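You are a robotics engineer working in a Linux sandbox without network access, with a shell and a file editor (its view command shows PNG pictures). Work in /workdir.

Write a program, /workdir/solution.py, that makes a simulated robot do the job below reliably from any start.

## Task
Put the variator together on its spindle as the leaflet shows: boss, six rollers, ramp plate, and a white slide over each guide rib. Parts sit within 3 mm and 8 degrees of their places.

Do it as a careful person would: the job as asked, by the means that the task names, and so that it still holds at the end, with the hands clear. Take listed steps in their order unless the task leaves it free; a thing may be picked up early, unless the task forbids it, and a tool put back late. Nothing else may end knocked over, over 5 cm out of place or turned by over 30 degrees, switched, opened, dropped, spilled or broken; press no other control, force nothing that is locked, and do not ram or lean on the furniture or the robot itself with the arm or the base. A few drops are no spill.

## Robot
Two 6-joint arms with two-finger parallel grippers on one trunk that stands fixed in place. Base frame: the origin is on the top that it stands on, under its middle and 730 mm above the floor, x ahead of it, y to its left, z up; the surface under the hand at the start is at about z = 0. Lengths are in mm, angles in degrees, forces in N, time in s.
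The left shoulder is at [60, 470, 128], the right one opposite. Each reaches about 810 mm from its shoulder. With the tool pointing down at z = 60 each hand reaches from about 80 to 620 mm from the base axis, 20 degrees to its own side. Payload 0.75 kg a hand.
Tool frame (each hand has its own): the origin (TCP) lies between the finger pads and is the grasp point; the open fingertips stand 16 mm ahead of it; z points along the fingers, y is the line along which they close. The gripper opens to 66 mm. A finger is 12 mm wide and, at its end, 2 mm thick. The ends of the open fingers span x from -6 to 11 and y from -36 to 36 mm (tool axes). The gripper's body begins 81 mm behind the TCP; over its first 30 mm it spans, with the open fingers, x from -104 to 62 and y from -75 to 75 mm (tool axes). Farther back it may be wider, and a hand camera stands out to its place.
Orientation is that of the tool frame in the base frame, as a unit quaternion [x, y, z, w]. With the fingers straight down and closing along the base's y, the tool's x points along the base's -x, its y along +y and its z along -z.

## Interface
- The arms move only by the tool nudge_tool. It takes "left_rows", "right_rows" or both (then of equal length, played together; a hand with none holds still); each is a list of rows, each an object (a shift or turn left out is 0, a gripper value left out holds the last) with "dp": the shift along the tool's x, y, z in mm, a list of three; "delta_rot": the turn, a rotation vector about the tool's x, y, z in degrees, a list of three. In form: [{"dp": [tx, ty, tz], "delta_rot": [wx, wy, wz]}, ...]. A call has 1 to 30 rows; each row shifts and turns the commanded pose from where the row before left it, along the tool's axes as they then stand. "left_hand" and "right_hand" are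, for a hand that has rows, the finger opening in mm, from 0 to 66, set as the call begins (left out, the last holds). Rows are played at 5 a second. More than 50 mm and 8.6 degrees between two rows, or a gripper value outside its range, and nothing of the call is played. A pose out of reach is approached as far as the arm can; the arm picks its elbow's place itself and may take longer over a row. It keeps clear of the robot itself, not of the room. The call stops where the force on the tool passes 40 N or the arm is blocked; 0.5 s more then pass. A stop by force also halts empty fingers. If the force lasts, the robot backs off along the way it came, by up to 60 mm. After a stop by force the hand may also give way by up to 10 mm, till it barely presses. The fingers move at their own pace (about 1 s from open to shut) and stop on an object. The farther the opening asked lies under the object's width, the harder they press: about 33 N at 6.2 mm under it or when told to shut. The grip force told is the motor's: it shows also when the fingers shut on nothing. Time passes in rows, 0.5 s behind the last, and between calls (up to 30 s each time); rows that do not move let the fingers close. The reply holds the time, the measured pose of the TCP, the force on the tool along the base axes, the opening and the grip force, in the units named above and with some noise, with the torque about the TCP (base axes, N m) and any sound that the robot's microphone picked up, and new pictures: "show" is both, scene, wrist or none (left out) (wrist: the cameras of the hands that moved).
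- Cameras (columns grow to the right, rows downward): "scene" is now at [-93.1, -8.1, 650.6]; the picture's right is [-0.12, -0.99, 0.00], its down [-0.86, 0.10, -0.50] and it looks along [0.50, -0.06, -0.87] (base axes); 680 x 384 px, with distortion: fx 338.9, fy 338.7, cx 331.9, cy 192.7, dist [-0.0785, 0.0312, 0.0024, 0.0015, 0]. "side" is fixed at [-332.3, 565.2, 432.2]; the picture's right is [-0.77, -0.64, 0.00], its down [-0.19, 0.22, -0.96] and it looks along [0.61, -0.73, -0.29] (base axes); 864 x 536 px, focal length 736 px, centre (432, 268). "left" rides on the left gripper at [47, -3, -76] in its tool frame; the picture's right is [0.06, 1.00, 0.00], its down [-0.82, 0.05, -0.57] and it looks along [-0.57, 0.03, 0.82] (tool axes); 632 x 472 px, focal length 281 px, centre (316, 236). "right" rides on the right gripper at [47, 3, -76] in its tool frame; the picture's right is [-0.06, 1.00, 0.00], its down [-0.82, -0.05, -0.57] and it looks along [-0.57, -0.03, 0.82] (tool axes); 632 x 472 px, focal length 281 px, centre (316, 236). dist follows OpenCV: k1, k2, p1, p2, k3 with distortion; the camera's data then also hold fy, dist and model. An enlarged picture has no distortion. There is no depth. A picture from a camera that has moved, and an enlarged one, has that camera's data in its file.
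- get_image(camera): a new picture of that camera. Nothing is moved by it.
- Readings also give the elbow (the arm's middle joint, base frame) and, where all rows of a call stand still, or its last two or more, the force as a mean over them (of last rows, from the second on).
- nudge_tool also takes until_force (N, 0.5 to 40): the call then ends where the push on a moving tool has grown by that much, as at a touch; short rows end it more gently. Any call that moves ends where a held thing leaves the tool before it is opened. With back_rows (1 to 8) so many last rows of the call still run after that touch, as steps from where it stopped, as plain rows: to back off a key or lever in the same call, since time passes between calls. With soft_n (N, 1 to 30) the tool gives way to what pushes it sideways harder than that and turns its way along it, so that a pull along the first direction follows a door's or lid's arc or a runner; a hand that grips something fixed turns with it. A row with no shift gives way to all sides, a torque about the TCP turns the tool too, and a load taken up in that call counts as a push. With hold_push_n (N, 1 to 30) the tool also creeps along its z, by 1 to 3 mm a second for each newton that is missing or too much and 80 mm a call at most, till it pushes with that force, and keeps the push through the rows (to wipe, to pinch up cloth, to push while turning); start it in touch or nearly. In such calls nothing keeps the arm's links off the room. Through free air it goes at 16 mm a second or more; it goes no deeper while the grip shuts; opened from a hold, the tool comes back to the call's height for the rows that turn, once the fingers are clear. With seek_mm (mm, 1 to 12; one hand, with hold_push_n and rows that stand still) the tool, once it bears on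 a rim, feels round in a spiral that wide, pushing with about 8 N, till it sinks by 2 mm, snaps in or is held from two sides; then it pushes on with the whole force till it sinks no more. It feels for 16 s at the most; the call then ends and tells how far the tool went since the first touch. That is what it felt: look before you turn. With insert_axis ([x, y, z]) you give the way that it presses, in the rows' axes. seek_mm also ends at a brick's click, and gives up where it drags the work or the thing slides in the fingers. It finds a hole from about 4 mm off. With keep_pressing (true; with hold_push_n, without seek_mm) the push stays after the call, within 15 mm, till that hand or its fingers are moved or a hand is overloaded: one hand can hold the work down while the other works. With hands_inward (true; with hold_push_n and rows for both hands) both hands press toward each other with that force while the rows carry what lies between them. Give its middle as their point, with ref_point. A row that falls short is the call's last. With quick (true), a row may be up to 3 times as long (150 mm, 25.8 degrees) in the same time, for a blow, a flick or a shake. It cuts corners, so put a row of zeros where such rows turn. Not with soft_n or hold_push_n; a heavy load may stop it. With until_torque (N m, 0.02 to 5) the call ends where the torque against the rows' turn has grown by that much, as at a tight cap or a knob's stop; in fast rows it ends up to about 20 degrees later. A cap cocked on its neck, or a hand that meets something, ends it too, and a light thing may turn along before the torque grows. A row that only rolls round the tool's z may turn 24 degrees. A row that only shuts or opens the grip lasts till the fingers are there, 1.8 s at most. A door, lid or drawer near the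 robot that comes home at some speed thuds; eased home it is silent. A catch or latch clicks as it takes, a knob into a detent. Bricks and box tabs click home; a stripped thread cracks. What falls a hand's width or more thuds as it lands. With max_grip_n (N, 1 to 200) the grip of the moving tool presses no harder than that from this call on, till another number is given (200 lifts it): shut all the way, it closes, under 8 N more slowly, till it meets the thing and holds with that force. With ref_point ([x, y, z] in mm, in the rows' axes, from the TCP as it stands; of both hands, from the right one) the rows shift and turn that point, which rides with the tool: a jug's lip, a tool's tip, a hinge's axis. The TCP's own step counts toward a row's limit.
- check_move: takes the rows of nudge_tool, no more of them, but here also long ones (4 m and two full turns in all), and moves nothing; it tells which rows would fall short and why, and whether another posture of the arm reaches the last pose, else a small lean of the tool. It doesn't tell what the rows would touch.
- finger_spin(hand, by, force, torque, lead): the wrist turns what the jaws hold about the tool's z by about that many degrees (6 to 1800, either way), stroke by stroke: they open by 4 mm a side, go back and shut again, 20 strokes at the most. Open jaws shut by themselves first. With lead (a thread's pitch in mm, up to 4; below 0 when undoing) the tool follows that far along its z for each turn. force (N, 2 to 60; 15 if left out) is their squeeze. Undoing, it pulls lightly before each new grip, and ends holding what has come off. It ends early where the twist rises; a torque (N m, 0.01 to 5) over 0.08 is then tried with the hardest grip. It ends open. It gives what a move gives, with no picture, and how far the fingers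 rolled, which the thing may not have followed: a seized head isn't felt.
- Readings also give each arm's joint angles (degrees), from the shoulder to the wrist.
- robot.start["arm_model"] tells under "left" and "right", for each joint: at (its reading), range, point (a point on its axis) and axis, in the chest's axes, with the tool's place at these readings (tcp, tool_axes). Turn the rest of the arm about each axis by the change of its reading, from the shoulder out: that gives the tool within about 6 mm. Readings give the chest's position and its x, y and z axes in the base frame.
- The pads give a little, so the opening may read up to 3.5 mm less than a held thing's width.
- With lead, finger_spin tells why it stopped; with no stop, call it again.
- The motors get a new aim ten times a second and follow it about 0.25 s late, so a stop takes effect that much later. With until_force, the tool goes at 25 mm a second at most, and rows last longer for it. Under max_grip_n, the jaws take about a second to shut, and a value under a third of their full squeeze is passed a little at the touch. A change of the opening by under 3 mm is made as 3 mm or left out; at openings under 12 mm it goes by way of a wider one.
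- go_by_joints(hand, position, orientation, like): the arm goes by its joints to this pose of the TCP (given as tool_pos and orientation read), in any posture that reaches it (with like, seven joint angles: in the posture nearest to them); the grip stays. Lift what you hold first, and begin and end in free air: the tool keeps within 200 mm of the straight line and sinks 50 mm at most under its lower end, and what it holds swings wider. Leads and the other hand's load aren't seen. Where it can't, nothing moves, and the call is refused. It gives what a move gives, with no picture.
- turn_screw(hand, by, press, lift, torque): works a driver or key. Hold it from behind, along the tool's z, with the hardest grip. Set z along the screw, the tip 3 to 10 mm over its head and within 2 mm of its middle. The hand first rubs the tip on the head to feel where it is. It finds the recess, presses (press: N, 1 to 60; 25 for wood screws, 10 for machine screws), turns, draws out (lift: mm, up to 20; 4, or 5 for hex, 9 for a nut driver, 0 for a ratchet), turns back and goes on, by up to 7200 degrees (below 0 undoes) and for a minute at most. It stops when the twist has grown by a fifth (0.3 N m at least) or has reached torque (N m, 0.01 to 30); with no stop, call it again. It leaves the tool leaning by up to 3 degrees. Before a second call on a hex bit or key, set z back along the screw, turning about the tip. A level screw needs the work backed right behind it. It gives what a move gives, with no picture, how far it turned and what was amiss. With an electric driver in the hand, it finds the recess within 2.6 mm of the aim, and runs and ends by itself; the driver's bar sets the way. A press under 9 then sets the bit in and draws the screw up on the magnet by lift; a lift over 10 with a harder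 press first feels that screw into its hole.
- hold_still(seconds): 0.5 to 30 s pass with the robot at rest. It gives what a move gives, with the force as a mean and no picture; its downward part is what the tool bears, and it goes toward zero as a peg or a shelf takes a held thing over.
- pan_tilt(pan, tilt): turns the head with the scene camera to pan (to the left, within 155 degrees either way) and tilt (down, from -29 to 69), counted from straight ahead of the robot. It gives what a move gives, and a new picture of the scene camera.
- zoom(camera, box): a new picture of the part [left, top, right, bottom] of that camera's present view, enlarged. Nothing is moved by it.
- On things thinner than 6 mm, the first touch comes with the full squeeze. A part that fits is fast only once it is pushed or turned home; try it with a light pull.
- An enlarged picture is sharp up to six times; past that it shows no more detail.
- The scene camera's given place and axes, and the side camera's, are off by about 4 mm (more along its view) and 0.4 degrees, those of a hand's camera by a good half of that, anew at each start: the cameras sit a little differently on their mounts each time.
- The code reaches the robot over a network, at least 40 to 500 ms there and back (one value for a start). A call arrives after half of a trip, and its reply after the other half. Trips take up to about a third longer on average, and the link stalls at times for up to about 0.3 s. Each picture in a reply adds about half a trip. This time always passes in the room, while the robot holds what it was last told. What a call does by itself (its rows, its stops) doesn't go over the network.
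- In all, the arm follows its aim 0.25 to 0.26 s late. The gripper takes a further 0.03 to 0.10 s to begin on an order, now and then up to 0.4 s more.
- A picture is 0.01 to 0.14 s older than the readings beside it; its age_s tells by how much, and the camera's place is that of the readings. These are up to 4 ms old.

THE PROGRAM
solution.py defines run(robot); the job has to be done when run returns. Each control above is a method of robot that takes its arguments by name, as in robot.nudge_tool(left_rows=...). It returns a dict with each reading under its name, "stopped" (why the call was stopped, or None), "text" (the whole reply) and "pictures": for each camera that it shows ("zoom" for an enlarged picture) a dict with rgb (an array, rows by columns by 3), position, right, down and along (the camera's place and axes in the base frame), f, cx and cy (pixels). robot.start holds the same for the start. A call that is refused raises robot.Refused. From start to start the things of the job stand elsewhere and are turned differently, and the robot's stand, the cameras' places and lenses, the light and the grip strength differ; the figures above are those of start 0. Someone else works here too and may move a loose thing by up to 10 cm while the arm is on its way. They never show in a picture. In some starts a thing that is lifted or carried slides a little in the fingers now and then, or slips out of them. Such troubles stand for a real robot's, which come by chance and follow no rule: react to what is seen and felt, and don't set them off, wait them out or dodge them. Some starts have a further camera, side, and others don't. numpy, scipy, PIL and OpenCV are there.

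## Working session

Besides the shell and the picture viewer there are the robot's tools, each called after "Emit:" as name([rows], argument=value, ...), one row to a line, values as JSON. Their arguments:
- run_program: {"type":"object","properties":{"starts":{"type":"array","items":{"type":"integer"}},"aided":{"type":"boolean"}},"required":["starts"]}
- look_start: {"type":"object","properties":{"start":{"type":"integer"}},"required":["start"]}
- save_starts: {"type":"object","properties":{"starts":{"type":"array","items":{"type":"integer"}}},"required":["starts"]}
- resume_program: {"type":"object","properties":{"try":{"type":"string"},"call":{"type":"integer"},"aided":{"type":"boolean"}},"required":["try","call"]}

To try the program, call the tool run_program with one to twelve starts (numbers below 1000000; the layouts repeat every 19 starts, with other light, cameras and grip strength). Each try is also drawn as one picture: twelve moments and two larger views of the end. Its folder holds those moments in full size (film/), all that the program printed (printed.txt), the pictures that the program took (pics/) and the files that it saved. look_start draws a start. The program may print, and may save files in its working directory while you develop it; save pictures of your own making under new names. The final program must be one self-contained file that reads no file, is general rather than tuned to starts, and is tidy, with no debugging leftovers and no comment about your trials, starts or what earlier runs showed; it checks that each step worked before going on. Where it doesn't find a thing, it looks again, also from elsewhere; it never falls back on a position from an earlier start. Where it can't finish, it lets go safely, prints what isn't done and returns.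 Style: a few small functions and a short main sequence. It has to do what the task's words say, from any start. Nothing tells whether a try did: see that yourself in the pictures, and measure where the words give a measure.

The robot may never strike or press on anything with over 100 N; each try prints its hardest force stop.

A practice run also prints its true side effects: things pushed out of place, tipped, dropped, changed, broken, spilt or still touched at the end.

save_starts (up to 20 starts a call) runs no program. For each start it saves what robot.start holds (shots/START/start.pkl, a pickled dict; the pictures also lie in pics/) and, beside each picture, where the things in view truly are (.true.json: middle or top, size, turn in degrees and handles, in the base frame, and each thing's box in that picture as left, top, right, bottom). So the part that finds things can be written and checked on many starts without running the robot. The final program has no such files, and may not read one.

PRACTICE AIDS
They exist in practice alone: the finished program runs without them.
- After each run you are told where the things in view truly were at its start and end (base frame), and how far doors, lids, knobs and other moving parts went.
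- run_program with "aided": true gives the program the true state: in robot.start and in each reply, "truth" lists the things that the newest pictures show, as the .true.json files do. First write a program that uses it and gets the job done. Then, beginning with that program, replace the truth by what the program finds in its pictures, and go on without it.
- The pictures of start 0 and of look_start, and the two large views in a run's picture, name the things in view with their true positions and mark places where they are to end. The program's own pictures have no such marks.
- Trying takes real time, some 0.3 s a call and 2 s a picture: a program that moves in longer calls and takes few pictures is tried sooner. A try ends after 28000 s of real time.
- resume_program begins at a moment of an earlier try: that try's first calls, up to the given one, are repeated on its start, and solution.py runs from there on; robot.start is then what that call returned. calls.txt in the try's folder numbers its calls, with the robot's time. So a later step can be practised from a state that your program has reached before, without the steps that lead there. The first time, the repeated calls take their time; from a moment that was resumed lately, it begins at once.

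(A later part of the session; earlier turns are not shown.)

```bash
cd /workdir && cat src/a_geometry.py src/b_vision.py src/c_models.py
```

```text
"""Assemble the variator: boss, six rollers, ramp plate, three slides.

Every pose is a 4 x 4 matrix in mm.  Parts are measured by fitting edge models to
enlarged pictures, and the hand is steered by what its own camera sees.
"""
import contextlib
import functools
import itertools
from collections import namedtuple

import cv2
import numpy as np
from numpy.linalg import inv, norm
from scipy.optimize import least_squares
from scipy.spatial import ConvexHull
from scipy.spatial.transform import Rotation


class Trouble(Exception):
    """A step did not work; the scene has to be looked at afresh."""


# ---------------------------------------------------------------- geometry

def pose(position=(0, 0, 0), axes=np.eye(3)):
    T = np.eye(4)
    T[:3, :3], T[:3, 3] = axes, position
    return T


def shift(x=0.0, y=0.0, z=0.0):
    return pose((x, y, z))


def raised(T, by):
    return shift(z=by) @ T


def turn(axis, degrees):
    i, j = {'x': (1, 2), 'y': (2, 0), 'z': (0, 1)}[axis]
    T = np.eye(4)
    T[i, i] = T[j, j] = np.cos(np.radians(degrees))
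    T[j, i] = np.sin(np.radians(degrees))
    T[i, j] = -T[j, i]
    return T


def twist(v):
    """The pose made of a shift v[:3] and a rotation vector v[3:] in degrees."""
    return pose(v[:3], cv2.Rodrigues(np.radians(np.asarray(v[3:], float)))[0])


def untwist(T):
    return np.r_[T[:3, 3], Rotation.from_matrix(T[:3, :3]).as_rotvec(degrees=True)]


def apply(T, points):
    return np.asarray(points) @ T[:3, :3].T + T[:3, 3]


def gap(T, goal):
    """Shift and rotation vector, along the base axes, that lead from T to goal."""
    return np.r_[goal[:3, 3] - T[:3, 3], untwist(goal @ inv(T))[3:]]


def moved(T, v):
    """T shifted, and turned about its own origin, along the base axes."""
    return pose(T[:3, 3] + v[:3], twist(v)[:3, :3] @ T[:3, :3])


def heading(v):
    return np.degrees(np.arctan2(v[1], v[0]))


def wrap(angle, period=360):
    return (angle + period / 2) % period - period / 2


def tool_pose(position, yaw, lean=0):
    """Fingers down, closing level, their tips leaning by `lean` toward `yaw`."""
    return pose(position) @ turn('z', yaw) @ turn('y', 180 - lean)


# -------------------------------------------------------------- kinematics

SIGN = {'right': 1, 'left': -1}
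UPPER_ARM, FOREARM, WRIST_TO_TCP = (60, 0, 300), 300.0, 199.7
JOINT_LOW = np.array([-120, -60, 26, -100, 12, -168])
JOINT_HIGH = np.array([120, 66, 165, 100, 120, 168])
ELBOW_ROOM = 70


def shoulder(side):
    return np.array([60, -470 * SIGN[side], 128.0])


def forward(side, q):
    s = SIGN[side]
    return (pose(shoulder(side)) @ turn('z', s * q[0]) @ turn('y', q[1]) @ pose(UPPER_ARM)
            @ turn('y', q[2] - 90) @ shift(FOREARM) @ turn('x', s * q[3]) @ turn('y', q[4])
            @ turn('x', s * q[5]) @ shift(WRIST_TO_TCP) @ turn('y', 90))


def inverse(side, T):
    """Joint angles for a tool pose, elbow up; beyond reach the arm comes out stretched."""
    s, upper = SIGN[side], norm(UPPER_ARM)
    wrist = T[:3, 3] - WRIST_TO_TCP * T[:3, 2] - shoulder(side)
    reach, rise = norm(wrist), heading([norm(wrist[:2]), wrist[2]])
    cosines = [(a * a + reach ** 2 - b * b) / (2 * a * reach)
               for a, b in ((upper, FOREARM), (FOREARM, upper))]
    above, below = np.degrees(np.arccos(np.clip(cosines, -1, 1)))
    lift = heading(UPPER_ARM[::2]) - rise - above
    R = turn('y', rise - below) @ turn('z', -heading(wrist)) @ T @ turn('y', -90)
    return np.array([s * heading(wrist), lift, 90 - lift - rise + below,
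                     s * heading([-R[2, 0], R[1, 0]]), heading([R[0, 0], norm(R[1:3, 0])]),
                     s * heading([R[0, 2], R[0, 1]])])


# ------------------------------------------------------------------ shapes

def block(x0, x1, y0, y1, z0, z1):
    return np.array(list(itertools.product((x0, x1), (y0, y1), (z0, z1))), float)


class Shape:
    """Edges to look for in pictures, and solids that hide things and stand in the way."""

    def __init__(self, step):
        self.step, self.edges, self.hulls, self.tubes = step, np.empty((0, 6)), [], []
        self.corners = []

    def path(self, points):
        for a, b in zip(np.array(points[:-1], float), np.array(points[1:], float)):
            n = max(1, round(norm(b - a) / self.step))
            along = a + np.outer((np.arange(n) + 0.5) / n, b - a)
            self.edges = np.r_[self.edges, np.c_[along, np.tile((b - a) / norm(b - a), (n, 1))]]

    def ring(self, radius, z):
        a = np.linspace(0, 2 * np.pi, max(12, round(6 * radius / self.step)), endpoint=False)
        c, s = np.cos(a), np.sin(a)
        self.edges = np.r_[self.edges, np.c_[radius * c, radius * s, z + 0 * a, -s, c, 0 * a]]

    def prism(self, polygon, bottom, top, T=np.eye(4)):
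        for z in (bottom, top):
            self.path(apply(T, [(x, y, z) for x, y in polygon + polygon[:1]]))
        for x, y in polygon:
            self.path(apply(T, [(x, y, bottom), (x, y, top)]))

    def solid(self, points):
        self.hulls.append(np.unique(ConvexHull(points).equations.round(6), axis=0))
        self.corners.append(np.array(points, float))

    def tube(self, inner, outer, bottom, top):
        self.tubes.append((inner, outer, bottom, top))
        a = np.radians(np.arange(0, 360, 15))
        self.corners.append(np.vstack([np.c_[outer * np.cos(a), outer * np.sin(a), z + 0 * a]
                                       for z in (bottom, top)]))

    def outline(self, eye):
        """Edge points with their directions, the sides of the tubes as seen from eye included."""
        edges = [self.edges]
        for (_, radius, bottom, top), side in itertools.product(self.tubes, (-1, 1)):
            a = np.arctan2(eye[1], eye[0]) + side * np.arccos(min(1, radius / norm(eye[:2])))
            edges += [[radius * np.cos(a), radius * np.sin(a), z, 0, 0, 1]
                      for z in np.arange(bottom + self.step, top - self.step / 2, self.step)]
        return np.vstack(edges)

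    def hides(self, points, eye, skin=0.25):
        rays, hidden = eye - points + 1e-9, np.zeros(len(points), bool)
        for planes in self.hulls:
            rate = rays @ planes[:, :3].T + 1e-12
            t = -(points @ planes[:, :3].T + planes[:, 3] + skin) / rate
            hidden |= (np.where(rate < 0, t, 0).max(1).clip(0)
                       < np.where(rate > 0, t, 1).min(1).clip(None, 1))
        closest = -(rays * points)[:, :2].sum(1) / (rays[:, :2] ** 2).sum(1)
        for inner, outer, bottom, top in self.tubes:
            t0, t1 = np.sort([(z - points[:, 2]) / rays[:, 2] for z in (bottom + skin, top - skin)],
                             axis=0).clip(0, 1)
            r0, r1, least = (norm((points + t[:, None] * rays)[:, :2], axis=1)
                             for t in (t0, t1, closest.clip(t0, t1)))
            hidden |= (t0 < t1) & (least < outer - skin) & (np.maximum(r0, r1) > inner + skin)
        return hidden

    def distance(self, points):
        """About how far each point is from the solids; below zero inside."""
        r, z = norm(points[:, :2], axis=1), points[:, 2]
        return np.min([(points @ h[:, :3].T + h[:, 3]).max(1) for h in self.hulls]
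                      + [np.max([a - r, r - b, c - z, z - d], 0) for a, b, c, d in self.tubes], 0)


# ---------------------------------------------------------------- pictures

Fit = namedtuple('Fit', 'score pose')


def camera_pose(picture):
    axes = np.array([picture[k] for k in ('right', 'down', 'along')], float).T
    return pose(picture['position'], Rotation.from_matrix(axes).as_matrix())


def tints(rgb):
    """Redness, blueness and brightness on a log scale, so that shade hardly alters the first two."""
    light = np.log(cv2.GaussianBlur(rgb.astype(np.float32), (0, 0), 0.7) + 8)
    return np.dstack([light[..., 0] - light[..., 1], light[..., 2] - light[..., 1], light[..., 1]])


def white_balance(rgb):
    """The tint that grey has in a picture that shows much of the green mat."""
    tint = tints(rgb).reshape(-1, 3)
    about = np.median(tint[tint[:, 0] <= np.percentile(tint[:, 0], 15)], axis=0) + (0.3, 0.12, 0)
    grey = tint[(norm((tint - about)[:, :2], axis=1) < 0.1) & (tint[:, 2] > about[2])]
    return np.r_[np.median(np.vstack([grey, about]), axis=0)[:2], 0]


class View:
    """An undistorted picture, its camera's pose, and the (shape, pose) pairs that block it."""

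    def __init__(self, picture, camera, blockers=(), balance=(0.03, -0.08, 0)):
        self.rgb, self.f, self.balance = picture['rgb'], picture['f'], balance
        self.centre = np.array([picture['cx'], picture['cy']]) - 0.5
        self.size = np.array(self.rgb.shape[1::-1])
        self.camera, self.blockers = camera, list(blockers)
        self.image = cv2.GaussianBlur(np.log(self.rgb.astype(np.float32) + 25), (0, 0), 0.7)

    def pixels(self, points):
        local = apply(inv(self.camera), points)
        return self.centre + self.f * local[..., :2] / local[..., 2:].clip(1)

    def scale(self, point):
        """Pixels per mm at this point."""
        return self.f / max(apply(inv(self.camera), point)[2], 1)

    def point(self, pixels, z):
        """Where the rays through these pixels meet the level z."""
        flat = (np.asarray(pixels) - self.centre) / self.f
        rays = np.insert(flat, 2, 1, axis=-1) @ self.camera[:3, :3].T
        return self.camera[:3, 3] + rays * (z - self.camera[2, 3]) / rays[..., 2:].clip(None, -0.05)

    def cover(self, shape, T):
        """The pixels that a shape takes up."""
        mask = np.zeros(self.rgb.shape[:2], np.uint8)
        for corners in shape.corners:
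            hull = cv2.convexHull(self.pixels(apply(T, corners)).round().astype(np.int32))
            cv2.fillConvexPoly(mask, hull, 1)
        return mask > 0

    def trace(self, edges, T):
        """Pixels of edge points, and the edges' normals in the picture."""
        at = self.pixels(apply(T, edges[:, :3]))
        along = self.pixels(apply(T, edges[:, :3] + 0.1 * edges[:, 3:])) - at
        return at, along[:, ::-1] * [1, -1] / (norm(along, axis=1)[:, None] + 1e-9)

    def visible(self, shape, T):
        eye = self.camera[:3, 3]
        edges = shape.outline(apply(inv(T), eye))
        for other, place in [(shape, T)] + self.blockers:
            edges = edges[~other.hides(apply(inv(place) @ T, edges[:, :3]), apply(inv(place), eye))]
        at, rays = self.pixels(apply(T, edges[:, :3])), edges[:, :3] - apply(inv(T), eye)
        end_on = abs((rays * edges[:, 3:]).sum(1)) > 0.95 * norm(rays, axis=1)
        return edges[(at > 3).all(1) & (at < self.size - 4).all(1) & ~end_on]

    def masks(self):
        red, blue, bright = np.moveaxis(tints(self.rgb) - self.balance, 2, 0)
        hue, strength = heading([red, -blue]), np.hypot(red, blue)
        mat = red < -0.14
        grey = ~mat & (strength < 0.17)
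        return {'mat': mat, 'grey': grey,
                'white': grey & (bright > np.median(bright[mat] if mat.any() else bright) + 0.2),
                'orange': (strength > 0.65) & (abs(hue - 29) < 17),
                'gold': (strength > 0.2) & (strength < 0.85) & (abs(hue - 84) < 12),
                'wood': (strength > 0.24) & (strength < 0.7) & (abs(hue - 55) < 17)}

    def edge_maps(self):
        """For eight directions, how much each pixel looks like an edge that faces that way."""
        image = cv2.GaussianBlur(self.image, (0, 0), 1.0)
        gx, gy = cv2.Sobel(image, -1, 1, 0) / 4, cv2.Sobel(image, -1, 0, 1) / 4
        power = [((gx * np.cos(a) + gy * np.sin(a)) ** 2).sum(2, np.float32)
                 for a in np.arange(8) * np.pi / 8]
        return [cv2.GaussianBlur(p / (p + 4 * power[k - 4] + 0.01), (0, 0), 2.0)
                for k, p in enumerate(power)]


def nearest_edges(view, at, normals, blur):
    """How far along each normal the likeliest edge of the picture lies, and its weight."""
    s, sums = np.arange(-int(3 * blur + 3), int(3 * blur + 3) + 0.1, 0.5), 0
    for aside in (-2, 0, 2):
        xy = (at + aside * normals[:, ::-1] * [-1, 1])[:, None] + s[:, None] * normals[:, None]
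        sums = sums + cv2.remap(view.image, xy.astype(np.float32), None, cv2.INTER_LINEAR,
                                borderMode=cv2.BORDER_REPLICATE)
    slope = norm(sums[:, 4:] - sums[:, :-4], axis=2) / 3
    left, mid, right, s = slope[:, :-2], slope[:, 1:-1], slope[:, 2:], s[3:-3]
    weight = ((mid >= left) & (mid > right)) * mid ** 2 / (mid ** 2 + 0.15 ** 2)
    weight = weight * np.exp(-0.5 * (s / blur) ** 2)
    best = np.arange(len(at)), weight.argmax(1)
    peak = (left - right)[best] / (2 * (left - 2 * mid + right)[best] - 1e-9)
    return s[best[1]] + 0.5 * peak.clip(-0.5, 0.5), weight[best]


def edge_pull(view, edges, T, blur):
    """How a twist of T moves each edge point across its edge, how far it should, and how surely."""
    at, normals = view.trace(edges, T)
    rays = apply(inv(view.camera) @ T, edges[:, :3])
    pull = np.c_[normals, -(normals * rays[:, :2]).sum(1) / rays[:, 2]] / rays[:, 2:]
    pull = view.f * pull @ view.camera[:3, :3].T @ T[:3, :3]
    return np.c_[pull, np.radians(np.cross(edges[:, :3], pull))], *nearest_edges(view, at, normals, blur)


def refine(views, shape, T, guess, slack, axes=np.eye(3)):
    """Pull the shape onto the pictures' edges; slack is its freedom from guess along the axes."""
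    stiffness = np.kron(np.eye(2), axes.T @ guess[:3, :3]) / np.array(slack, float)[:, None]
    for blur in (4, 3, 2, 1.5, 1):
        shown = [(view, edges) for view in views if len(edges := view.visible(shape, T)) >= 12]
        if not shown:
            return Fit(0, T)
        for _ in range(2):
            J, offsets, weights = map(np.concatenate, zip(*(edge_pull(*pair, T, blur) for pair in shown)))
            spring = (2 * blur) ** 2 * stiffness.T @ stiffness
            T = T @ twist(np.linalg.solve(J.T @ (J * weights[:, None]) + spring,
                                          J.T @ (weights * offsets) - spring @ untwist(inv(guess) @ T)))
    return Fit(weights.sum() / (len(weights) + 8), T)


def edge_votes(view, shape, T, radius):
    """How well the shape lies on the picture's edges, for each shift in pixels up to radius mm."""
    at, normals = view.trace(view.visible(shape, T), T)
    reach = int(radius * view.scale(T[:3, 3])) + 1
    votes = np.zeros((2 * reach + 1, 2 * reach + 1), np.float32)
    facing = np.round(heading(normals.T) / 22.5).astype(int) % 8
    for (u, v), k in zip(at.round().astype(int) - reach, facing):
        patch = view.edge_maps[k][max(v, 0):v + len(votes), max(u, 0):u + len(votes)]
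        votes[max(-v, 0):, max(-u, 0):][:patch.shape[0], :patch.shape[1]] += patch
    return votes.T / (len(at) + 8)


def slide_over(view, shape, T, radius):
    """The shift across the view, by up to radius mm, that lays the shape best on the edges."""
    votes = edge_votes(view, shape, T, radius)
    step = np.array(np.unravel_index(votes.argmax(), votes.shape)) - len(votes) // 2
    return Fit(votes.max(), pose(view.camera[:3, :2] @ step / view.scale(T[:3, 3])) @ T)


def shift_onto(views, shape, T, radius):
    """The shift in space, by up to radius mm, that lays the shape best on the edges of all views."""
    steps, total = np.indices((2 * radius + 1,) * 3).reshape(3, -1).T - radius, 1
    for view in views:
        votes = edge_votes(view, shape, T, 1.5 * radius)
        at = view.pixels(T[:3, 3] + steps) - view.pixels(T[:3, 3]) + len(votes) // 2
        total = total * votes[tuple(at.round().astype(int).clip(0, len(votes) - 1).T)]
    return Fit(total.max(), pose(steps[total.argmax()]) @ T)


def best(fits):
    return max(fits, key=lambda fit: fit.score, default=Fit(0, None))


def locate(view, shape, guesses, radius, slack, axes=np.eye(3), keep=4):
    """The best fit of a shape that lies within radius mm of one of the guesses."""
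    rough = sorted(((slide_over(view, shape, T, radius), T) for T in guesses), key=lambda r: -r[0].score)
    return best(refine([view], shape, fit.pose, guess, slack, axes) for fit, guess in rough[:keep])


# ------------------------------------------------------------- the variator

RIM_HEIGHT = 49.5


def pulley_shape():
    """Origin on the axis, level with the rim; x points along a guide rib."""
    s = Shape(3.0)
    for radius, z in ((55, 0), (52.1, 0), (55, -15.1), (57.6, -17), (16, 3.2), (12.1, 3.2),
                      (5, 32.4), (7, 29)):
        s.ring(radius, z)
    for tube in ((52.1, 55, -15.1, 0), (0, 56, -17, -15.7), (12.1, 16, -15.7, 3.2),
                 (-1, 7, -15.7, 29), (-1, 5.5, 29, 31.5)):
        s.tube(*tube)
    for k in range(3):
        T = turn('z', 120 * k)
        s.prism([(40.2, -1.9), (53.9, -1.9), (53.9, 1.9), (40.2, 1.9)], -15.7, 19.5, T)
        s.solid(apply(T, block(40.2, 53.9, -1.9, 1.9, -15.7, 19.5)))
    for k in range(6):
        T = turn('z', 30 + 60 * k)
        s.path(apply(T, [(29.2, -7.7, -15.7), (29.2, 7.7, -15.7)]))
        s.solid(apply(T, [(x, y, z) for y in (-7.7, 7.7)
                          for x, z in ((29.2, -15.7), (52, -15.7), (52, -3))]))
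        for side in (-1, 1):
            s.solid(apply(T, block(17, 51, 7.7 * side, 9.8 * side, -15.7, -5.1)))
            for y in (7.7, 9.8):
                s.path(apply(T, [(20, y * side, -5.1), (50, y * side, -5.1)]))
    return s


def sleeve_shape(bore, radius, length, bevel, step):
    """Origin in the middle, z along the axis."""
    s = Shape(step)
    s.tube(bore, radius, bevel - length / 2, length / 2 - bevel)
    s.tube(bore, radius - bevel, -length / 2, length / 2)
    for end in (-1, 1):
        s.ring(radius - bevel / 2, end * (length - bevel) / 2)
        s.ring(bore, end * length / 2)
    return s


def plate_shape():
    """Origin in the middle of the underside; x points along a notch."""
    s = Shape(2.5)
    for radius, z in ((14, 14.5), (7.6, 14.5), (14, 3.5)):
        s.ring(radius, z)
    s.tube(7.6, 14, 0, 14.5)
    s.tube(7.6, 36.3, 0.4, 2.7)
    arc = [(49 * np.cos(a), 49 * np.sin(a)) for a in np.radians(np.linspace(5.6, 114.4, 36))]
    notch = [(48.8, -4.75), (36.3, -4.75), (36.3, 4.75)]
    for k in range(3):
        T = turn('z', 120 * k)
        for z in (0.4, 2.7):
            s.path(apply(T, [(x, y, z) for x, y in notch + arc]))
        s.solid(apply(T, [(x, y, z) for x, y in arc[::5] + [(14, 4.75), (-2.9, 14.5)]
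                          for z in (0.4, 2.7)]))
    return s


def slide_shape():
    """Origin in the middle; the slot opens toward x, the foot is below."""
    s = Shape(1.2)
    for back, front, half, bottom, top in ((-7.5, 7.5, 8, -0.5, 7.5), (-4.7, 7.9, 4.45, -7.5, -0.5)):
        side = [(-1.9, 2.4), (front, 2.4), (front, half), (back, half)]
        s.prism(side + [(x, -y) for x, y in side[::-1]], bottom, top)
        s.solid(block(back, -1.9, -half, half, bottom, top))
        for sign in (-1, 1):
            s.solid(block(back, front, 2.4 * sign, half * sign, bottom, top))
    return s


TIP = np.array([3.3, 0, 16])


def finger_corners(opening, side, heights):
    """Cross-sections of a finger at these heights over its tip, in the tool's frame."""
    return np.array([TIP + (x * (5 + 0.35 * h), side * (opening / 2 + y), -h) for h in heights
                     for x in (-1, 1) for y in (0.1 * h, 2 + 0.44 * h)])


def finger_shape(opening):
    s = Shape(0)
    for side in (-1, 1):
        s.solid(finger_corners(opening - 0.6, side, (-0.5, 70)))
    return s


@functools.lru_cache
def finger_points(opening):
    """Points all over the fingers, in the tool's frame."""
    heights = np.r_[0:42:3, 42:80:6]
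    a, b, c, d = np.vstack([finger_corners(opening, side, heights)
                            for side in (-1, 1)]).reshape(-1, 4, 3).swapaxes(0, 1)
    return np.linspace(np.r_[a, b], np.r_[c, d], 7).reshape(-1, 3)


GRIPPER_POINTS = np.vstack([
    list(itertools.product(np.linspace(x0, x1, 4), np.linspace(-half, half, 7), (z0, z1)))
    for x0, x1, half, z0, z1 in ((-40, 40, 75, -111, -81), (-104, -40, 35, -130, -81),
                                 (40, 62, 22, -111, -72), (-35, 35, 35, -230, -111))])


class Kind:
    """A kind of part.

    colour, area: its mask and its size in square mm in a picture.
    rests: the ways it can lie on a level top; the first is the one it is fitted in.
    hold, sizes, width: the point that the fingertips close on, the part's sizes there along its
        axes, and the one of them that the fingers must span for fitting it.
    seats, twins: its places on the pulley, and the turns that leave it looking the same.
    entry, drop: heights over its seat at which it first meets the pulley, and is let go.
    snug: how far it is pushed outward on its way down.
    spare: how much higher it may stop and still count as in.
    sure, play: the least score and the greatest offset with which pictures show it in its seat.
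    """
    snug, spare, sure, play = 0, 3.5, 0.4, 2.4

    def __init__(self, name, shape, **facts):
        self.name, self.shape = name, shape
        corners = np.vstack(shape.corners)
        points = np.random.default_rng(0).uniform(corners.min(0), corners.max(0), (1500, 3))
        self.radius, self.body = np.abs(corners[:, :2]).max(), points[shape.distance(points) < 0]
        vars(self).update(facts)


def spins(step, start=0):
    return [turn('z', angle) for angle in range(start, 360, step)]


PULLEY = pulley_shape()
BOSS = Kind('boss', sleeve_shape(7.3, 12, 38, 0.8, 1.5), colour='grey', area=(150, 1500),
            rests=[shift(z=19), shift(z=12) @ turn('x', 90)],
            hold=(0, 0, 12), sizes=(24, 24, 38), width=24,
            seats=[shift(z=-10.7)], twins=spins(15), entry=62.1, drop=3, play=3.5)
ROLLER = Kind('roller', sleeve_shape(2.5, 9, 14, 0.8, 1.2), colour='orange', area=(40, 900),
              rests=[shift(z=9) @ turn('x', 90), shift(z=7)],
              hold=(0, 0, 0), sizes=(18, 18, 14), width=14,
              seats=[T @ shift(25.3, 0, -6.7) @ turn('x', 90) for T in spins(60, 30)],
              twins=[turn('x', flip) @ T for flip in (0, 180) for T in spins(5)],
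              entry=11, drop=4, sure=0.3)
PLATE = Kind('ramp plate', plate_shape(), colour='gold', area=(1500, 9000), rests=[np.eye(4)],
             hold=(0, 0, 7), sizes=(28, 28, 28), width=28,
             seats=[shift(z=8.3)], twins=spins(120), entry=24.1, drop=0)
SLIDE = Kind('slide', slide_shape(), colour='white', area=(40, 700),
             rests=[shift(z=z) @ turn(axis, angle) for z, axis, angle in (
                 (7.5, 'x', 0), (7.5, 'y', -90), (7.7, 'y', 90), (8, 'x', 90), (8, 'x', -90),
                 (7.5, 'x', 180))],
             hold=(0, 0, 2), sizes=(15, 16, 15), width=16,
             seats=[T @ shift(41.6, 0, 11.5) for T in spins(120)], twins=[np.eye(4)], entry=15.5, drop=0,
             snug=1.5, spare=2.2, sure=0.5)
ORDER = (BOSS, ROLLER, PLATE, SLIDE)
```

```bash
cd /workdir && cat src/d_arm.py src/e_survey.py src/f_plan.py
```

```text
# -------------------------------------------------------- cameras and arms

SWING_HEIGHT = 138


class Camera:
    def __init__(self, robot, name):
        self.robot, self.name, self.lens = robot, name, robot.start['pictures'][name]
        self.balance = white_balance(self.lens['rgb'])

    def view(self, camera, point, span, blockers=()):
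        """A picture from the pose `camera`, enlarged to show about span mm round a point."""
        x, y, depth = apply(inv(camera), point)
        flat, k = np.array([x, y]) / max(depth, 1), self.lens.get('dist', (0, 0))
        flat *= 1 + k[0] * (flat @ flat) + k[1] * (flat @ flat) ** 2
        size, f = np.array(self.lens['rgb'].shape[1::-1]), self.lens['f']
        half = size / 2 * np.clip(span * f / max(depth, 1) / size[1], 1 / 6, 1)
        middle = (flat * f + (self.lens['cx'], self.lens['cy'])).clip(half, size - half)
        box = np.r_[middle - half, middle + half].round().astype(int).tolist()
        picture = self.robot.zoom(camera=self.name, box=box)['pictures']['zoom']
        return View(picture, camera, blockers, self.balance)


def lag(change):
    """How far each joint's aim has to lie beyond the angle wanted, after this change."""
    falling, rising = np.array([[-0.08, -2.1, -0.8, -0.25, -0.12, -0.27], [0.08, -0.12, -0.1, 0.28, 0.15, 0.22]])
    return falling + (rising - falling) * np.clip(0.5 + change / 0.6, 0, 1)


def reading(reply, side):
    return pose(reply[side + '_tool_pos'], Rotation.from_quat(reply[side + '_orientation']).as_matrix())


class Arm:
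    """An arm that is told true tool poses.

    Its flaws (stand, joint offsets, camera mount) are fitted to its views of the pulley.
    """
    SPREAD = np.array([8, 8, 8, 0.3, 0.3, 1, 1, 0.7, 0.7, 3, 3, 3, 2, 2, 2, 0.2, 0.2, 0.2])

    def __init__(self, robot, side):
        self.robot, self.side, self.camera = robot, side, Camera(robot, side)
        self.mount = inv(reading(robot.start, side)) @ camera_pose(self.camera.lens)
        self.flaws, self.sightings, self.mishaps = np.zeros(18), [], []
        self.note(robot.start)
        self.aim, self.trim = self.joints, np.zeros(6)

    def note(self, reply):
        self.joints = inverse(self.side, reading(reply, self.side))
        self.width = reply[self.side + '_width']

    def arrive(self, reply, aim):
        self.note(reply)
        self.aim = aim
        if reply['stopped'] or any('out of reach' in key for key in reply):
            self.aim = self.joints + lag(1)
            raise Trouble(f'the {self.side} arm was stopped ({reply["stopped"] or "out of reach"})')

    def tool_at(self, joints, flaws):
        return twist(flaws[:6]) @ forward(self.side, joints + flaws[6:12])

    def camera_at(self, joints, flaws):
        return self.tool_at(joints, flaws) @ self.mount @ twist(flaws[12:])

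    @property
    def tool(self):
        return self.tool_at(self.joints, self.flaws)

    @property
    def calibrated(self):
        return len(self.sightings) >= 3

    def joints_for(self, T):
        return inverse(self.side, inv(twist(self.flaws[:6])) @ T) - self.flaws[6:12]

    def leeway(self, T):
        """Degrees left to the nearest joint limit, or till the elbow swings out over the table's edge."""
        q = self.joints_for(T)
        outboard = -UPPER_ARM[2] * np.sin(np.radians(q[:2])).prod()
        return min((q - JOINT_LOW).min(), (JOINT_HIGH - q).min(), (ELBOW_ROOM - outboard) / 5)

    def look(self, point, span, blockers=()):
        return self.camera.view(self.camera_at(self.joints, self.flaws), point, span,
                                [(finger_shape(self.width), self.tool), *blockers])

    def learn(self, view, seen, truly):
        """Refit the flaws, knowing that what the view shows at `seen` truly is at `truly`."""
        self.sightings.append((self.joints, inv(view.camera) @ seen, inv(truly)))

        def errors(x):
            return np.r_[x, np.ravel([untwist(back @ self.camera_at(q, x * self.SPREAD) @ local)
                                      for q, local, back in self.sightings]) / 0.15]
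        self.flaws = least_squares(errors, self.flaws / self.SPREAD, max_nfev=8).x * self.SPREAD

    def rows(self, aims):
        poses = [forward(self.side, q) for q in [self.aim, *aims]]
        steps = [untwist(inv(a) @ b) for a, b in zip(poses, poses[1:])]
        return {self.side + '_rows': [{'dp': v[:3].tolist(), 'delta_rot': v[3:].tolist()} for v in steps]}

    def allows(self, *poses):
        """Whether the robot will go through these poses without meeting itself."""
        stops = [self.aim] + [self.joints_for(T) for T in poses]
        aims = [q for a, b in zip(stops, stops[1:]) for q in np.linspace(a, b, 7)[1:]]
        return not any('fall short' in key for key in self.robot.check_move(**self.rows(aims)))

    def play(self, aims, opening=None, **options):
        if opening is not None:
            options[self.side + '_hand'] = float(opening)
        self.arrive(self.robot.nudge_tool(**self.rows(aims), **options), aims[-1])

    def grip(self, opening):
        self.play([self.aim] * 3, opening)

    def swing(self, q):
        """Go by the joints to these angles; tells whether the robot found a way."""
        aim = q + lag(q - self.joints)
        T = forward(self.side, aim)
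        try:
            reply = self.robot.go_by_joints(
                hand=self.side, position=T[:3, 3].tolist(), like=np.insert(aim, 2, 0).tolist(),
                orientation=Rotation.from_matrix(T[:3, :3]).as_quat().tolist())
        except self.robot.Refused:
            return False
        self.trim = np.zeros(6)
        self.arrive(reply, aim)
        return True

    def swing_in_stages(self, goal, splits):
        """Halve a way that isn't found, or is so long that the tool may sag or the elbow stray."""
        q = self.joints_for(goal)
        halfway = self.tool_at((self.joints + q) / 2, self.flaws)
        sag = max(0, min(self.tool[2, 3], goal[2, 3], SWING_HEIGHT) - halfway[2, 3])
        short = sag < 8 and abs(q - self.joints).max() < 100
        if (short or not splits) and self.swing(q):
            return True
        if splits:
            self.swing_in_stages(raised(halfway, sag + 10), splits - 1)
            return self.swing_in_stages(goal, splits - 1)
        return False

    def travel(self, goal):
        """Swing to a pose in free air."""
        if not self.swing_in_stages(goal, 2):
            self.mishaps.append(goal)
            raise Trouble(f'the {self.side} arm finds no way to its goal')

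    def move(self, goal, speed=60, opening=None):
        """Take up the joints' slack, then go straight to a pose at about speed mm/s."""
        start = self.tool
        way = gap(start, goal)
        n = int(min(max(5 * norm(way[:3]) / speed, norm(way[3:]) / 4), 24)) + 1
        path = np.array([self.joints_for(moved(start, way * k / n)) for k in range(n + 1)])
        aims = path + lag(path[-1] - path[0])
        slack = np.linspace(self.aim, aims[0], int(min(1.5 * abs(aims[0] - self.aim).max(), 3)) + 1)
        self.play(np.vstack([slack[1:], aims[1:], aims[-1]]), opening)

    def step(self, goal):
        """A slow move that makes up for the errors met since the last swing."""
        self.move(moved(goal, self.trim), 25)
        return gap(goal, self.tool)

    def approach(self, goal, tolerances, along=(0, 0, -1)):
        """Come to a pose in free air, again and again till it is hit within the tolerances."""
        for attempt in range(5):
            for back in (25, 12, 0):
                T = pose(-back * np.array(along)) @ goal
                rising = T[2, 3] > self.tool[2, 3]
                off = self.step(T)
                self.trim -= 0.6 * off.clip(-2, 2) * [1, 1, 0.6, 0, 0, 1] * (not rising)
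            if (abs(off[:3] @ goal[:3, :3]) < np.multiply(tolerances, 1 + attempt / 4)).all():
                return True
        return False


# ------------------------------------------------------- what is on the table

Part = namedtuple('Part', 'kind pose rest astray', defaults=[False])
HOLDER_TOP = 8
WORK_MIDDLE = np.array([250, -120, 0])


def grow(mask, pixels):
    disc = cv2.getStructuringElement(cv2.MORPH_ELLIPSE, (2 * pixels + 1, 2 * pixels + 1))
    return cv2.dilate(mask.astype(np.uint8), disc) > 0


def depth_in(mask):
    return cv2.distanceTransform(mask.astype(np.uint8), cv2.DIST_L2, 3).clip(0, 1000)


def patches(mask, least=4):
    count, labels, stats, _ = cv2.connectedComponentsWithStats(mask.astype(np.uint8))
    return [labels == k for k in range(1, count) if stats[k, cv2.CC_STAT_AREA] >= least]


def pixels_of(mask):
    return np.argwhere(mask)[:, ::-1]


def covered(view, things, margin):
    mask = np.zeros(view.rgb.shape[:2], bool)
    for shape, T in things:
        mask |= view.cover(shape, T)
    return grow(mask, margin)


def hints(view, kind):
    """Points where a part of this kind may lie, the likeliest first."""
    masks, found = view.masks, []
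    for patch in patches(grow(masks[kind.colour], 1) & ~covered(view, view.blockers, 1)):
        point = view.point(pixels_of(patch).mean(0), kind.rests[0][2, 3])
        area = (patch & masks[kind.colour]).sum() / view.scale(point) ** 2
        if kind.area[0] < area < kind.area[1]:
            around = grow(patch, 5) & ~grow(patch, 2)
            bare = (masks['mat'] | masks['wood'])[around].mean()
            if bare > 0.15:
                doubt = norm(point - WORK_MIDDLE) / 600 - bare
                found.append((doubt + masks['white'][patch].mean() * (kind is BOSS), tuple(point)))
    return [np.array(point) for _, point in sorted(found)]


def pulley_hints(view):
    """Where light grey discs of the pulley's size stand free."""
    scale = view.scale(view.point(view.size / 2, RIM_HEIGHT))
    radius = norm(np.indices((int(180 * scale),) * 2) - 90 * scale, axis=0) / scale
    disc, ring = np.float32(radius < 48), np.float32((radius > 65) & (radius < 90))
    votes = (cv2.filter2D(np.float32(view.masks['grey']) + view.masks['white'], -1, disc / disc.sum())
             - 3 * cv2.filter2D(np.float32(view.masks['grey']), -1, ring / ring.sum()))
    for _ in range(3):
        peak = cv2.minMaxLoc(votes)[3]
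        yield view.point(peak, RIM_HEIGHT - 5) + (0, 0, 5)
        cv2.circle(votes, peak, int(60 * scale), -9, -1)


def is_round(kind, rest):
    """Whether the part looks the same however it is turned on the table."""
    return kind in (BOSS, ROLLER) and abs(kind.rests[rest][2, 2]) > 0.5


def likeness(view, kind, fit):
    """A fit's score, marked down if the part is mostly hidden or has the wrong colour."""
    outline = view.cover(kind.shape, fit.pose)
    shown = outline & ~covered(view, view.blockers, 0)
    masks = view.masks
    tinted = masks[kind.colour] if kind in (ROLLER, PLATE) else masks['grey'] | masks['mat']
    return (fit.score * min(1, 0.4 + (tinted & shown).sum() / (shown.sum() + 1))
            * min(1, 0.5 + shown.sum() / (outline.sum() + 1)))


def recognise(view, kind, point):
    """The part that rests near this point, and a score for how sure that is."""
    options = []
    for rest, lying in enumerate(kind.rests):
        period = 1 if is_round(kind, rest) else {PLATE: 120, SLIDE: 360}.get(kind, 180)
        place = view.point(view.pixels(point), lying[2, 3]) * [1, 1, 0]
        guesses = [pose(place) @ turn('z', yaw) @ lying for yaw in range(0, period, 12)]
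        fit = locate(view, kind.shape, guesses, max(kind.sizes) * 0.7, (20, 20, 0.3, 0.5, 0.5, 20))
        options.append((likeness(view, kind, fit) - 0.04 * (rest > 0), rest, fit.pose))
    score, rest, T = max(options)
    return score, resting(view, kind, rest, T, wood_around(view, kind, T) > 0.45)


def wood_around(view, kind, T):
    outline = view.cover(kind.shape, T)
    around = grow(outline, 6) & ~grow(outline, 2) & ~covered(view, view.blockers, 0)
    return view.masks['wood'][around].sum() / (around.sum() + 1)


def resting(view, kind, rest, T, on_holder):
    """The part that the view shows at about T, set level on the mat or on the roller holder."""
    yaw = 0 if is_round(kind, rest) else yaw_between(kind, kind.rests[rest], T)
    level = turn('z', yaw) @ kind.rests[rest]
    top = np.array([0, 0, level[2, 3]])
    place = view.point(view.pixels(T[:3, 3] + top), 2 * top[2] + HOLDER_TOP * on_holder) - top
    return Part(kind, pose(place, level[:3, :3]), rest)


def yaw_between(kind, A, B):
    """The turn about the vertical that brings a part from pose A to about pose B."""
    k = 2 if kind in (BOSS, ROLLER) else np.argmin(abs(A[2, :3]))
    return wrap(heading(B[:, k]) - heading(A[:, k]))


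class Obstacles:
    """What a view shows on the table, as upright prisms, together with things of known shape."""
    CELL, CORNER, COUNT = 2.0, np.array([-200, -700]), (500, 650)
    HEIGHTS = (HOLDER_TOP + 2, 18, 40, 90, 400)

    def __init__(self, view, known, ignored=()):
        self.known, masks = known, view.masks
        things = ~masks['mat'] & ~covered(view, [*known, *ignored, *view.blockers], 3)
        things = ~grow(~things, 1)
        flat = ~grow(~(masks['wood'] | masks['gold']), 1)
        heights = np.where(things & flat, np.where(masks['wood'], *self.HEIGHTS[:2]), 0)
        for patch in patches(things & ~flat):
            spread = view.point(pixels_of(patch), 0)
            size = np.sqrt(len(spread)) / view.scale(spread.mean(0))
            cut_off = patch[[0, -1]].any() and size > 50
            heights[patch] = self.HEIGHTS[4 if cut_off else np.searchsorted((9, 25, 50, 130), size)]
        cells = np.moveaxis(np.indices(self.COUNT), 0, -1) * self.CELL + self.CORNER
        at = view.pixels(np.insert(cells, 2, 0, axis=2)).astype(np.float32)
        heights = cv2.remap(heights.astype(np.float32), at, None, cv2.INTER_NEAREST)
        self.fields = [self.CELL * (depth_in(heights != h) - depth_in(heights == h)) for h in self.HEIGHTS]

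    def beside(self, points):
        """For each class of height, how far the points are from such things, seen from above."""
        i, j = ((points[:, :2] - self.CORNER) / self.CELL).round().astype(int).T
        return [field[i.clip(0, self.COUNT[0] - 1), j.clip(0, self.COUNT[1] - 1)] for field in self.fields]

    def spots(self):
        """Three bare places on the mat that both arms reach with ease."""
        spots, found = np.array(list(itertools.product(range(110, 290, 15), range(-190, 50, 15), (0.0,)))), []
        room = np.min(self.beside(spots) + [norm(spots[:, :2] - T[:2, 3], axis=1) - 60 for _, T in self.known], 0)
        for _ in range(3):
            found.append(spots[np.argmax(room)])
            room[norm(spots - found[-1], axis=1) < 50] = 0
        return found

    def room(self, T, opening):
        """The least gap between the hand at T and anything else; the first known thing is the pulley."""
        points = apply(T, np.r_[GRIPPER_POINTS, finger_points(opening)])
        z = points[:, 2]
        body = points[:len(GRIPPER_POINTS)] - self.known[0][1][:3, 3]
        gaps = [z.min(), np.maximum(norm(body[:, :2], axis=1) - 64, body[:, 2] - 38).min()]
        gaps += [np.maximum(side + 0.2 * z, z - h).min() for side, h in zip(self.beside(points), self.HEIGHTS)]
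        for shape, place in self.known:
            near = points[norm(points - place[:3, 3], axis=1) < 80]
            gaps += [shape.distance(apply(inv(place), near)).min()] if len(near) else []
        return min(gaps)


# ---------------------------------------------------------------- planning

Grip = namedtuple('Grip', 'cost arm tool width')
Drop = namedtuple('Drop', 'cost target seat')
GRIP_GAP, RELEASE_GAP, HOVER = 8, 4, 45


def above(T):
    return raised(T, SWING_HEIGHT - T[2, 3])


def behind(T):
    """Back along the fingers, to the height at which the arm swings freely."""
    return T @ shift(z=(SWING_HEIGHT - T[2, 3]) / T[2, 2])


def lean_of(T):
    return heading([-T[2, 2], -T[2, 0]])


def strain(arm, T, start, opening, obstacles):
    """How awkward it is to come from start to the pose T; infinite if it can't be done."""
    leeway = min(arm.leeway(T), arm.leeway(start))
    if leeway < 3:
        return np.inf
    room = min(obstacles.room(T, opening), obstacles.room(start, opening))
    failed = sum(any(norm(gap(U, V) / [30, 30, 30, 8, 8, 8]) < 1 for U in (T, T @ shift(z=-HOVER), start))
                 for V in arm.mishaps)
    return 30 / leeway + 0.08 * abs(lean_of(T)) + 10 * np.exp(-room / 2) + 8 * failed if room > -3 else np.inf


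def grips(part, arms, obstacles):
    """All ways to take a resting part, the easiest first."""
    kind, found = part.kind, []
    point = apply(part.pose, kind.hold)
    point[2] = max(point[2], part.pose[2, 3] - kind.rests[part.rest][2, 3] + 6)
    first = yaw_between(kind, kind.rests[part.rest], part.pose)
    yaws = range(0, 360, 15) if is_round(kind, part.rest) or kind is PLATE else first + np.arange(4) * 90
    for arm, yaw, lean in itertools.product(arms, yaws, (0, 10, -10, 20, -20, 35, -35, 45, -45, 55)):
        T = tool_pose(point, yaw, lean) @ pose(-TIP)
        closing = abs(T[:3, 1] @ part.pose[:3, :3])
        width = kind.sizes[np.argmax(closing)]
        skew = np.arccos(min(1, max(closing[2], closing[:2].max() if kind is SLIDE else norm(closing[:2]))))
        cost = strain(arm, T, behind(T), width + GRIP_GAP, obstacles) + 0.1 * max(lean - 20, 0) + 30 * skew
        found += [Grip(cost, arm, T, width)] if cost < np.inf else []
    return sorted(found, key=lambda grip: grip.cost)


def best_seat(arm, kind, held, seats, obstacles):
    """The easiest of the free seats for a part that has the pose `held` in the tool's frame."""
    options = [Drop(np.inf, None, None)]
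    for (number, seat), twin in itertools.product(seats.items(), kind.twins):
        T = raised(seat @ twin, kind.drop) @ inv(held)
        if T[2, 2] < -0.8:
            cost = strain(arm, T, above(T), kind.width + RELEASE_GAP, obstacles)
            options.append(Drop(cost, seat @ twin, number))
    return min(options, key=lambda drop: drop.cost)


def rest_of(kind, T):
    if kind in (BOSS, ROLLER):
        return int(np.argmin([abs(abs(T[2, 2]) - abs(rest[2, 2])) for rest in kind.rests]))
    return int(np.argmax([rest[2, :3] @ T[2, :3] for rest in kind.rests]))


def quarter_turns(rest):
    """How often a part that rests like this has to be tipped before it can be fitted."""
    return (0, 1, 1, 1, 1, 2)[rest]


def no_worse(part, T):
    return quarter_turns(rest_of(part.kind, T)) <= quarter_turns(part.rest)


def righted(part, T):
    return quarter_turns(rest_of(part.kind, T)) < quarter_turns(part.rest)


def turned_round(part, T):
    return rest_of(part.kind, T) == part.rest and 55 < untwist(T @ inv(part.pose))[5] < 125


def best_spot(part, grip, obstacles, suits):
    """Where and how to set a part down so that suits(part, its new pose) holds."""
    held, options = inv(grip.tool) @ part.pose, [Drop(np.inf, None, None)]
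    for spot, yaw, tip in itertools.product(obstacles.spots, range(0, 360, 30), (0, 90, -90)):
        lean = lean_of(grip.tool) + tip
        target = tool_pose(spot, yaw, lean) @ held
        if abs(lean) < 56 and suits(part, target):
            target[:3, 3] = spot + part.kind.rests[rest_of(part.kind, target)][:3, 3]
            T = target @ inv(held)
            options.append(Drop(strain(grip.arm, T, behind(T), grip.width + GRIP_GAP, obstacles),
                                target, None))
    return min(options, key=lambda drop: drop.cost)


def ranked(options):
    return sorted((option for option in options if option[0] < np.inf), key=lambda option: option[0])


def plans(part, arms, seats, obstacles):
    """Costs, grips and drops, the best first: straight to a seat, or by way of the mat."""
    def detours(choice, suits, extra):
        drops = [(grip, best_spot(part, grip, obstacles, suits)) for grip in choice[:16]]
        return [(grip.cost + drop.cost + extra, grip, drop) for grip, drop in drops]

    kind, ways, options = part.kind, grips(part, arms, obstacles), []
    if part.rest and not part.astray:
        yield from ranked(detours([grip for grip in ways if abs(lean_of(grip.tool)) > 30], righted, 8))[:8]
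        yield from ranked(detours(ways, turned_round, 30))[:8]
        return
    direct = [grip for grip in ways if grip.arm.side == 'right' and grip.width == kind.width]
    for grip in direct[:0 if part.astray else {ROLLER: 3, BOSS: 8}.get(kind, 40)]:
        drop = best_seat(grip.arm, kind, inv(grip.tool) @ part.pose, seats, obstacles)
        options.append((grip.cost + drop.cost, grip, drop))
    if not any(cost < 12 for cost, _, _ in options):
        options += detours(ways, no_worse, 8)
    yield from ranked(options)[:12]
```

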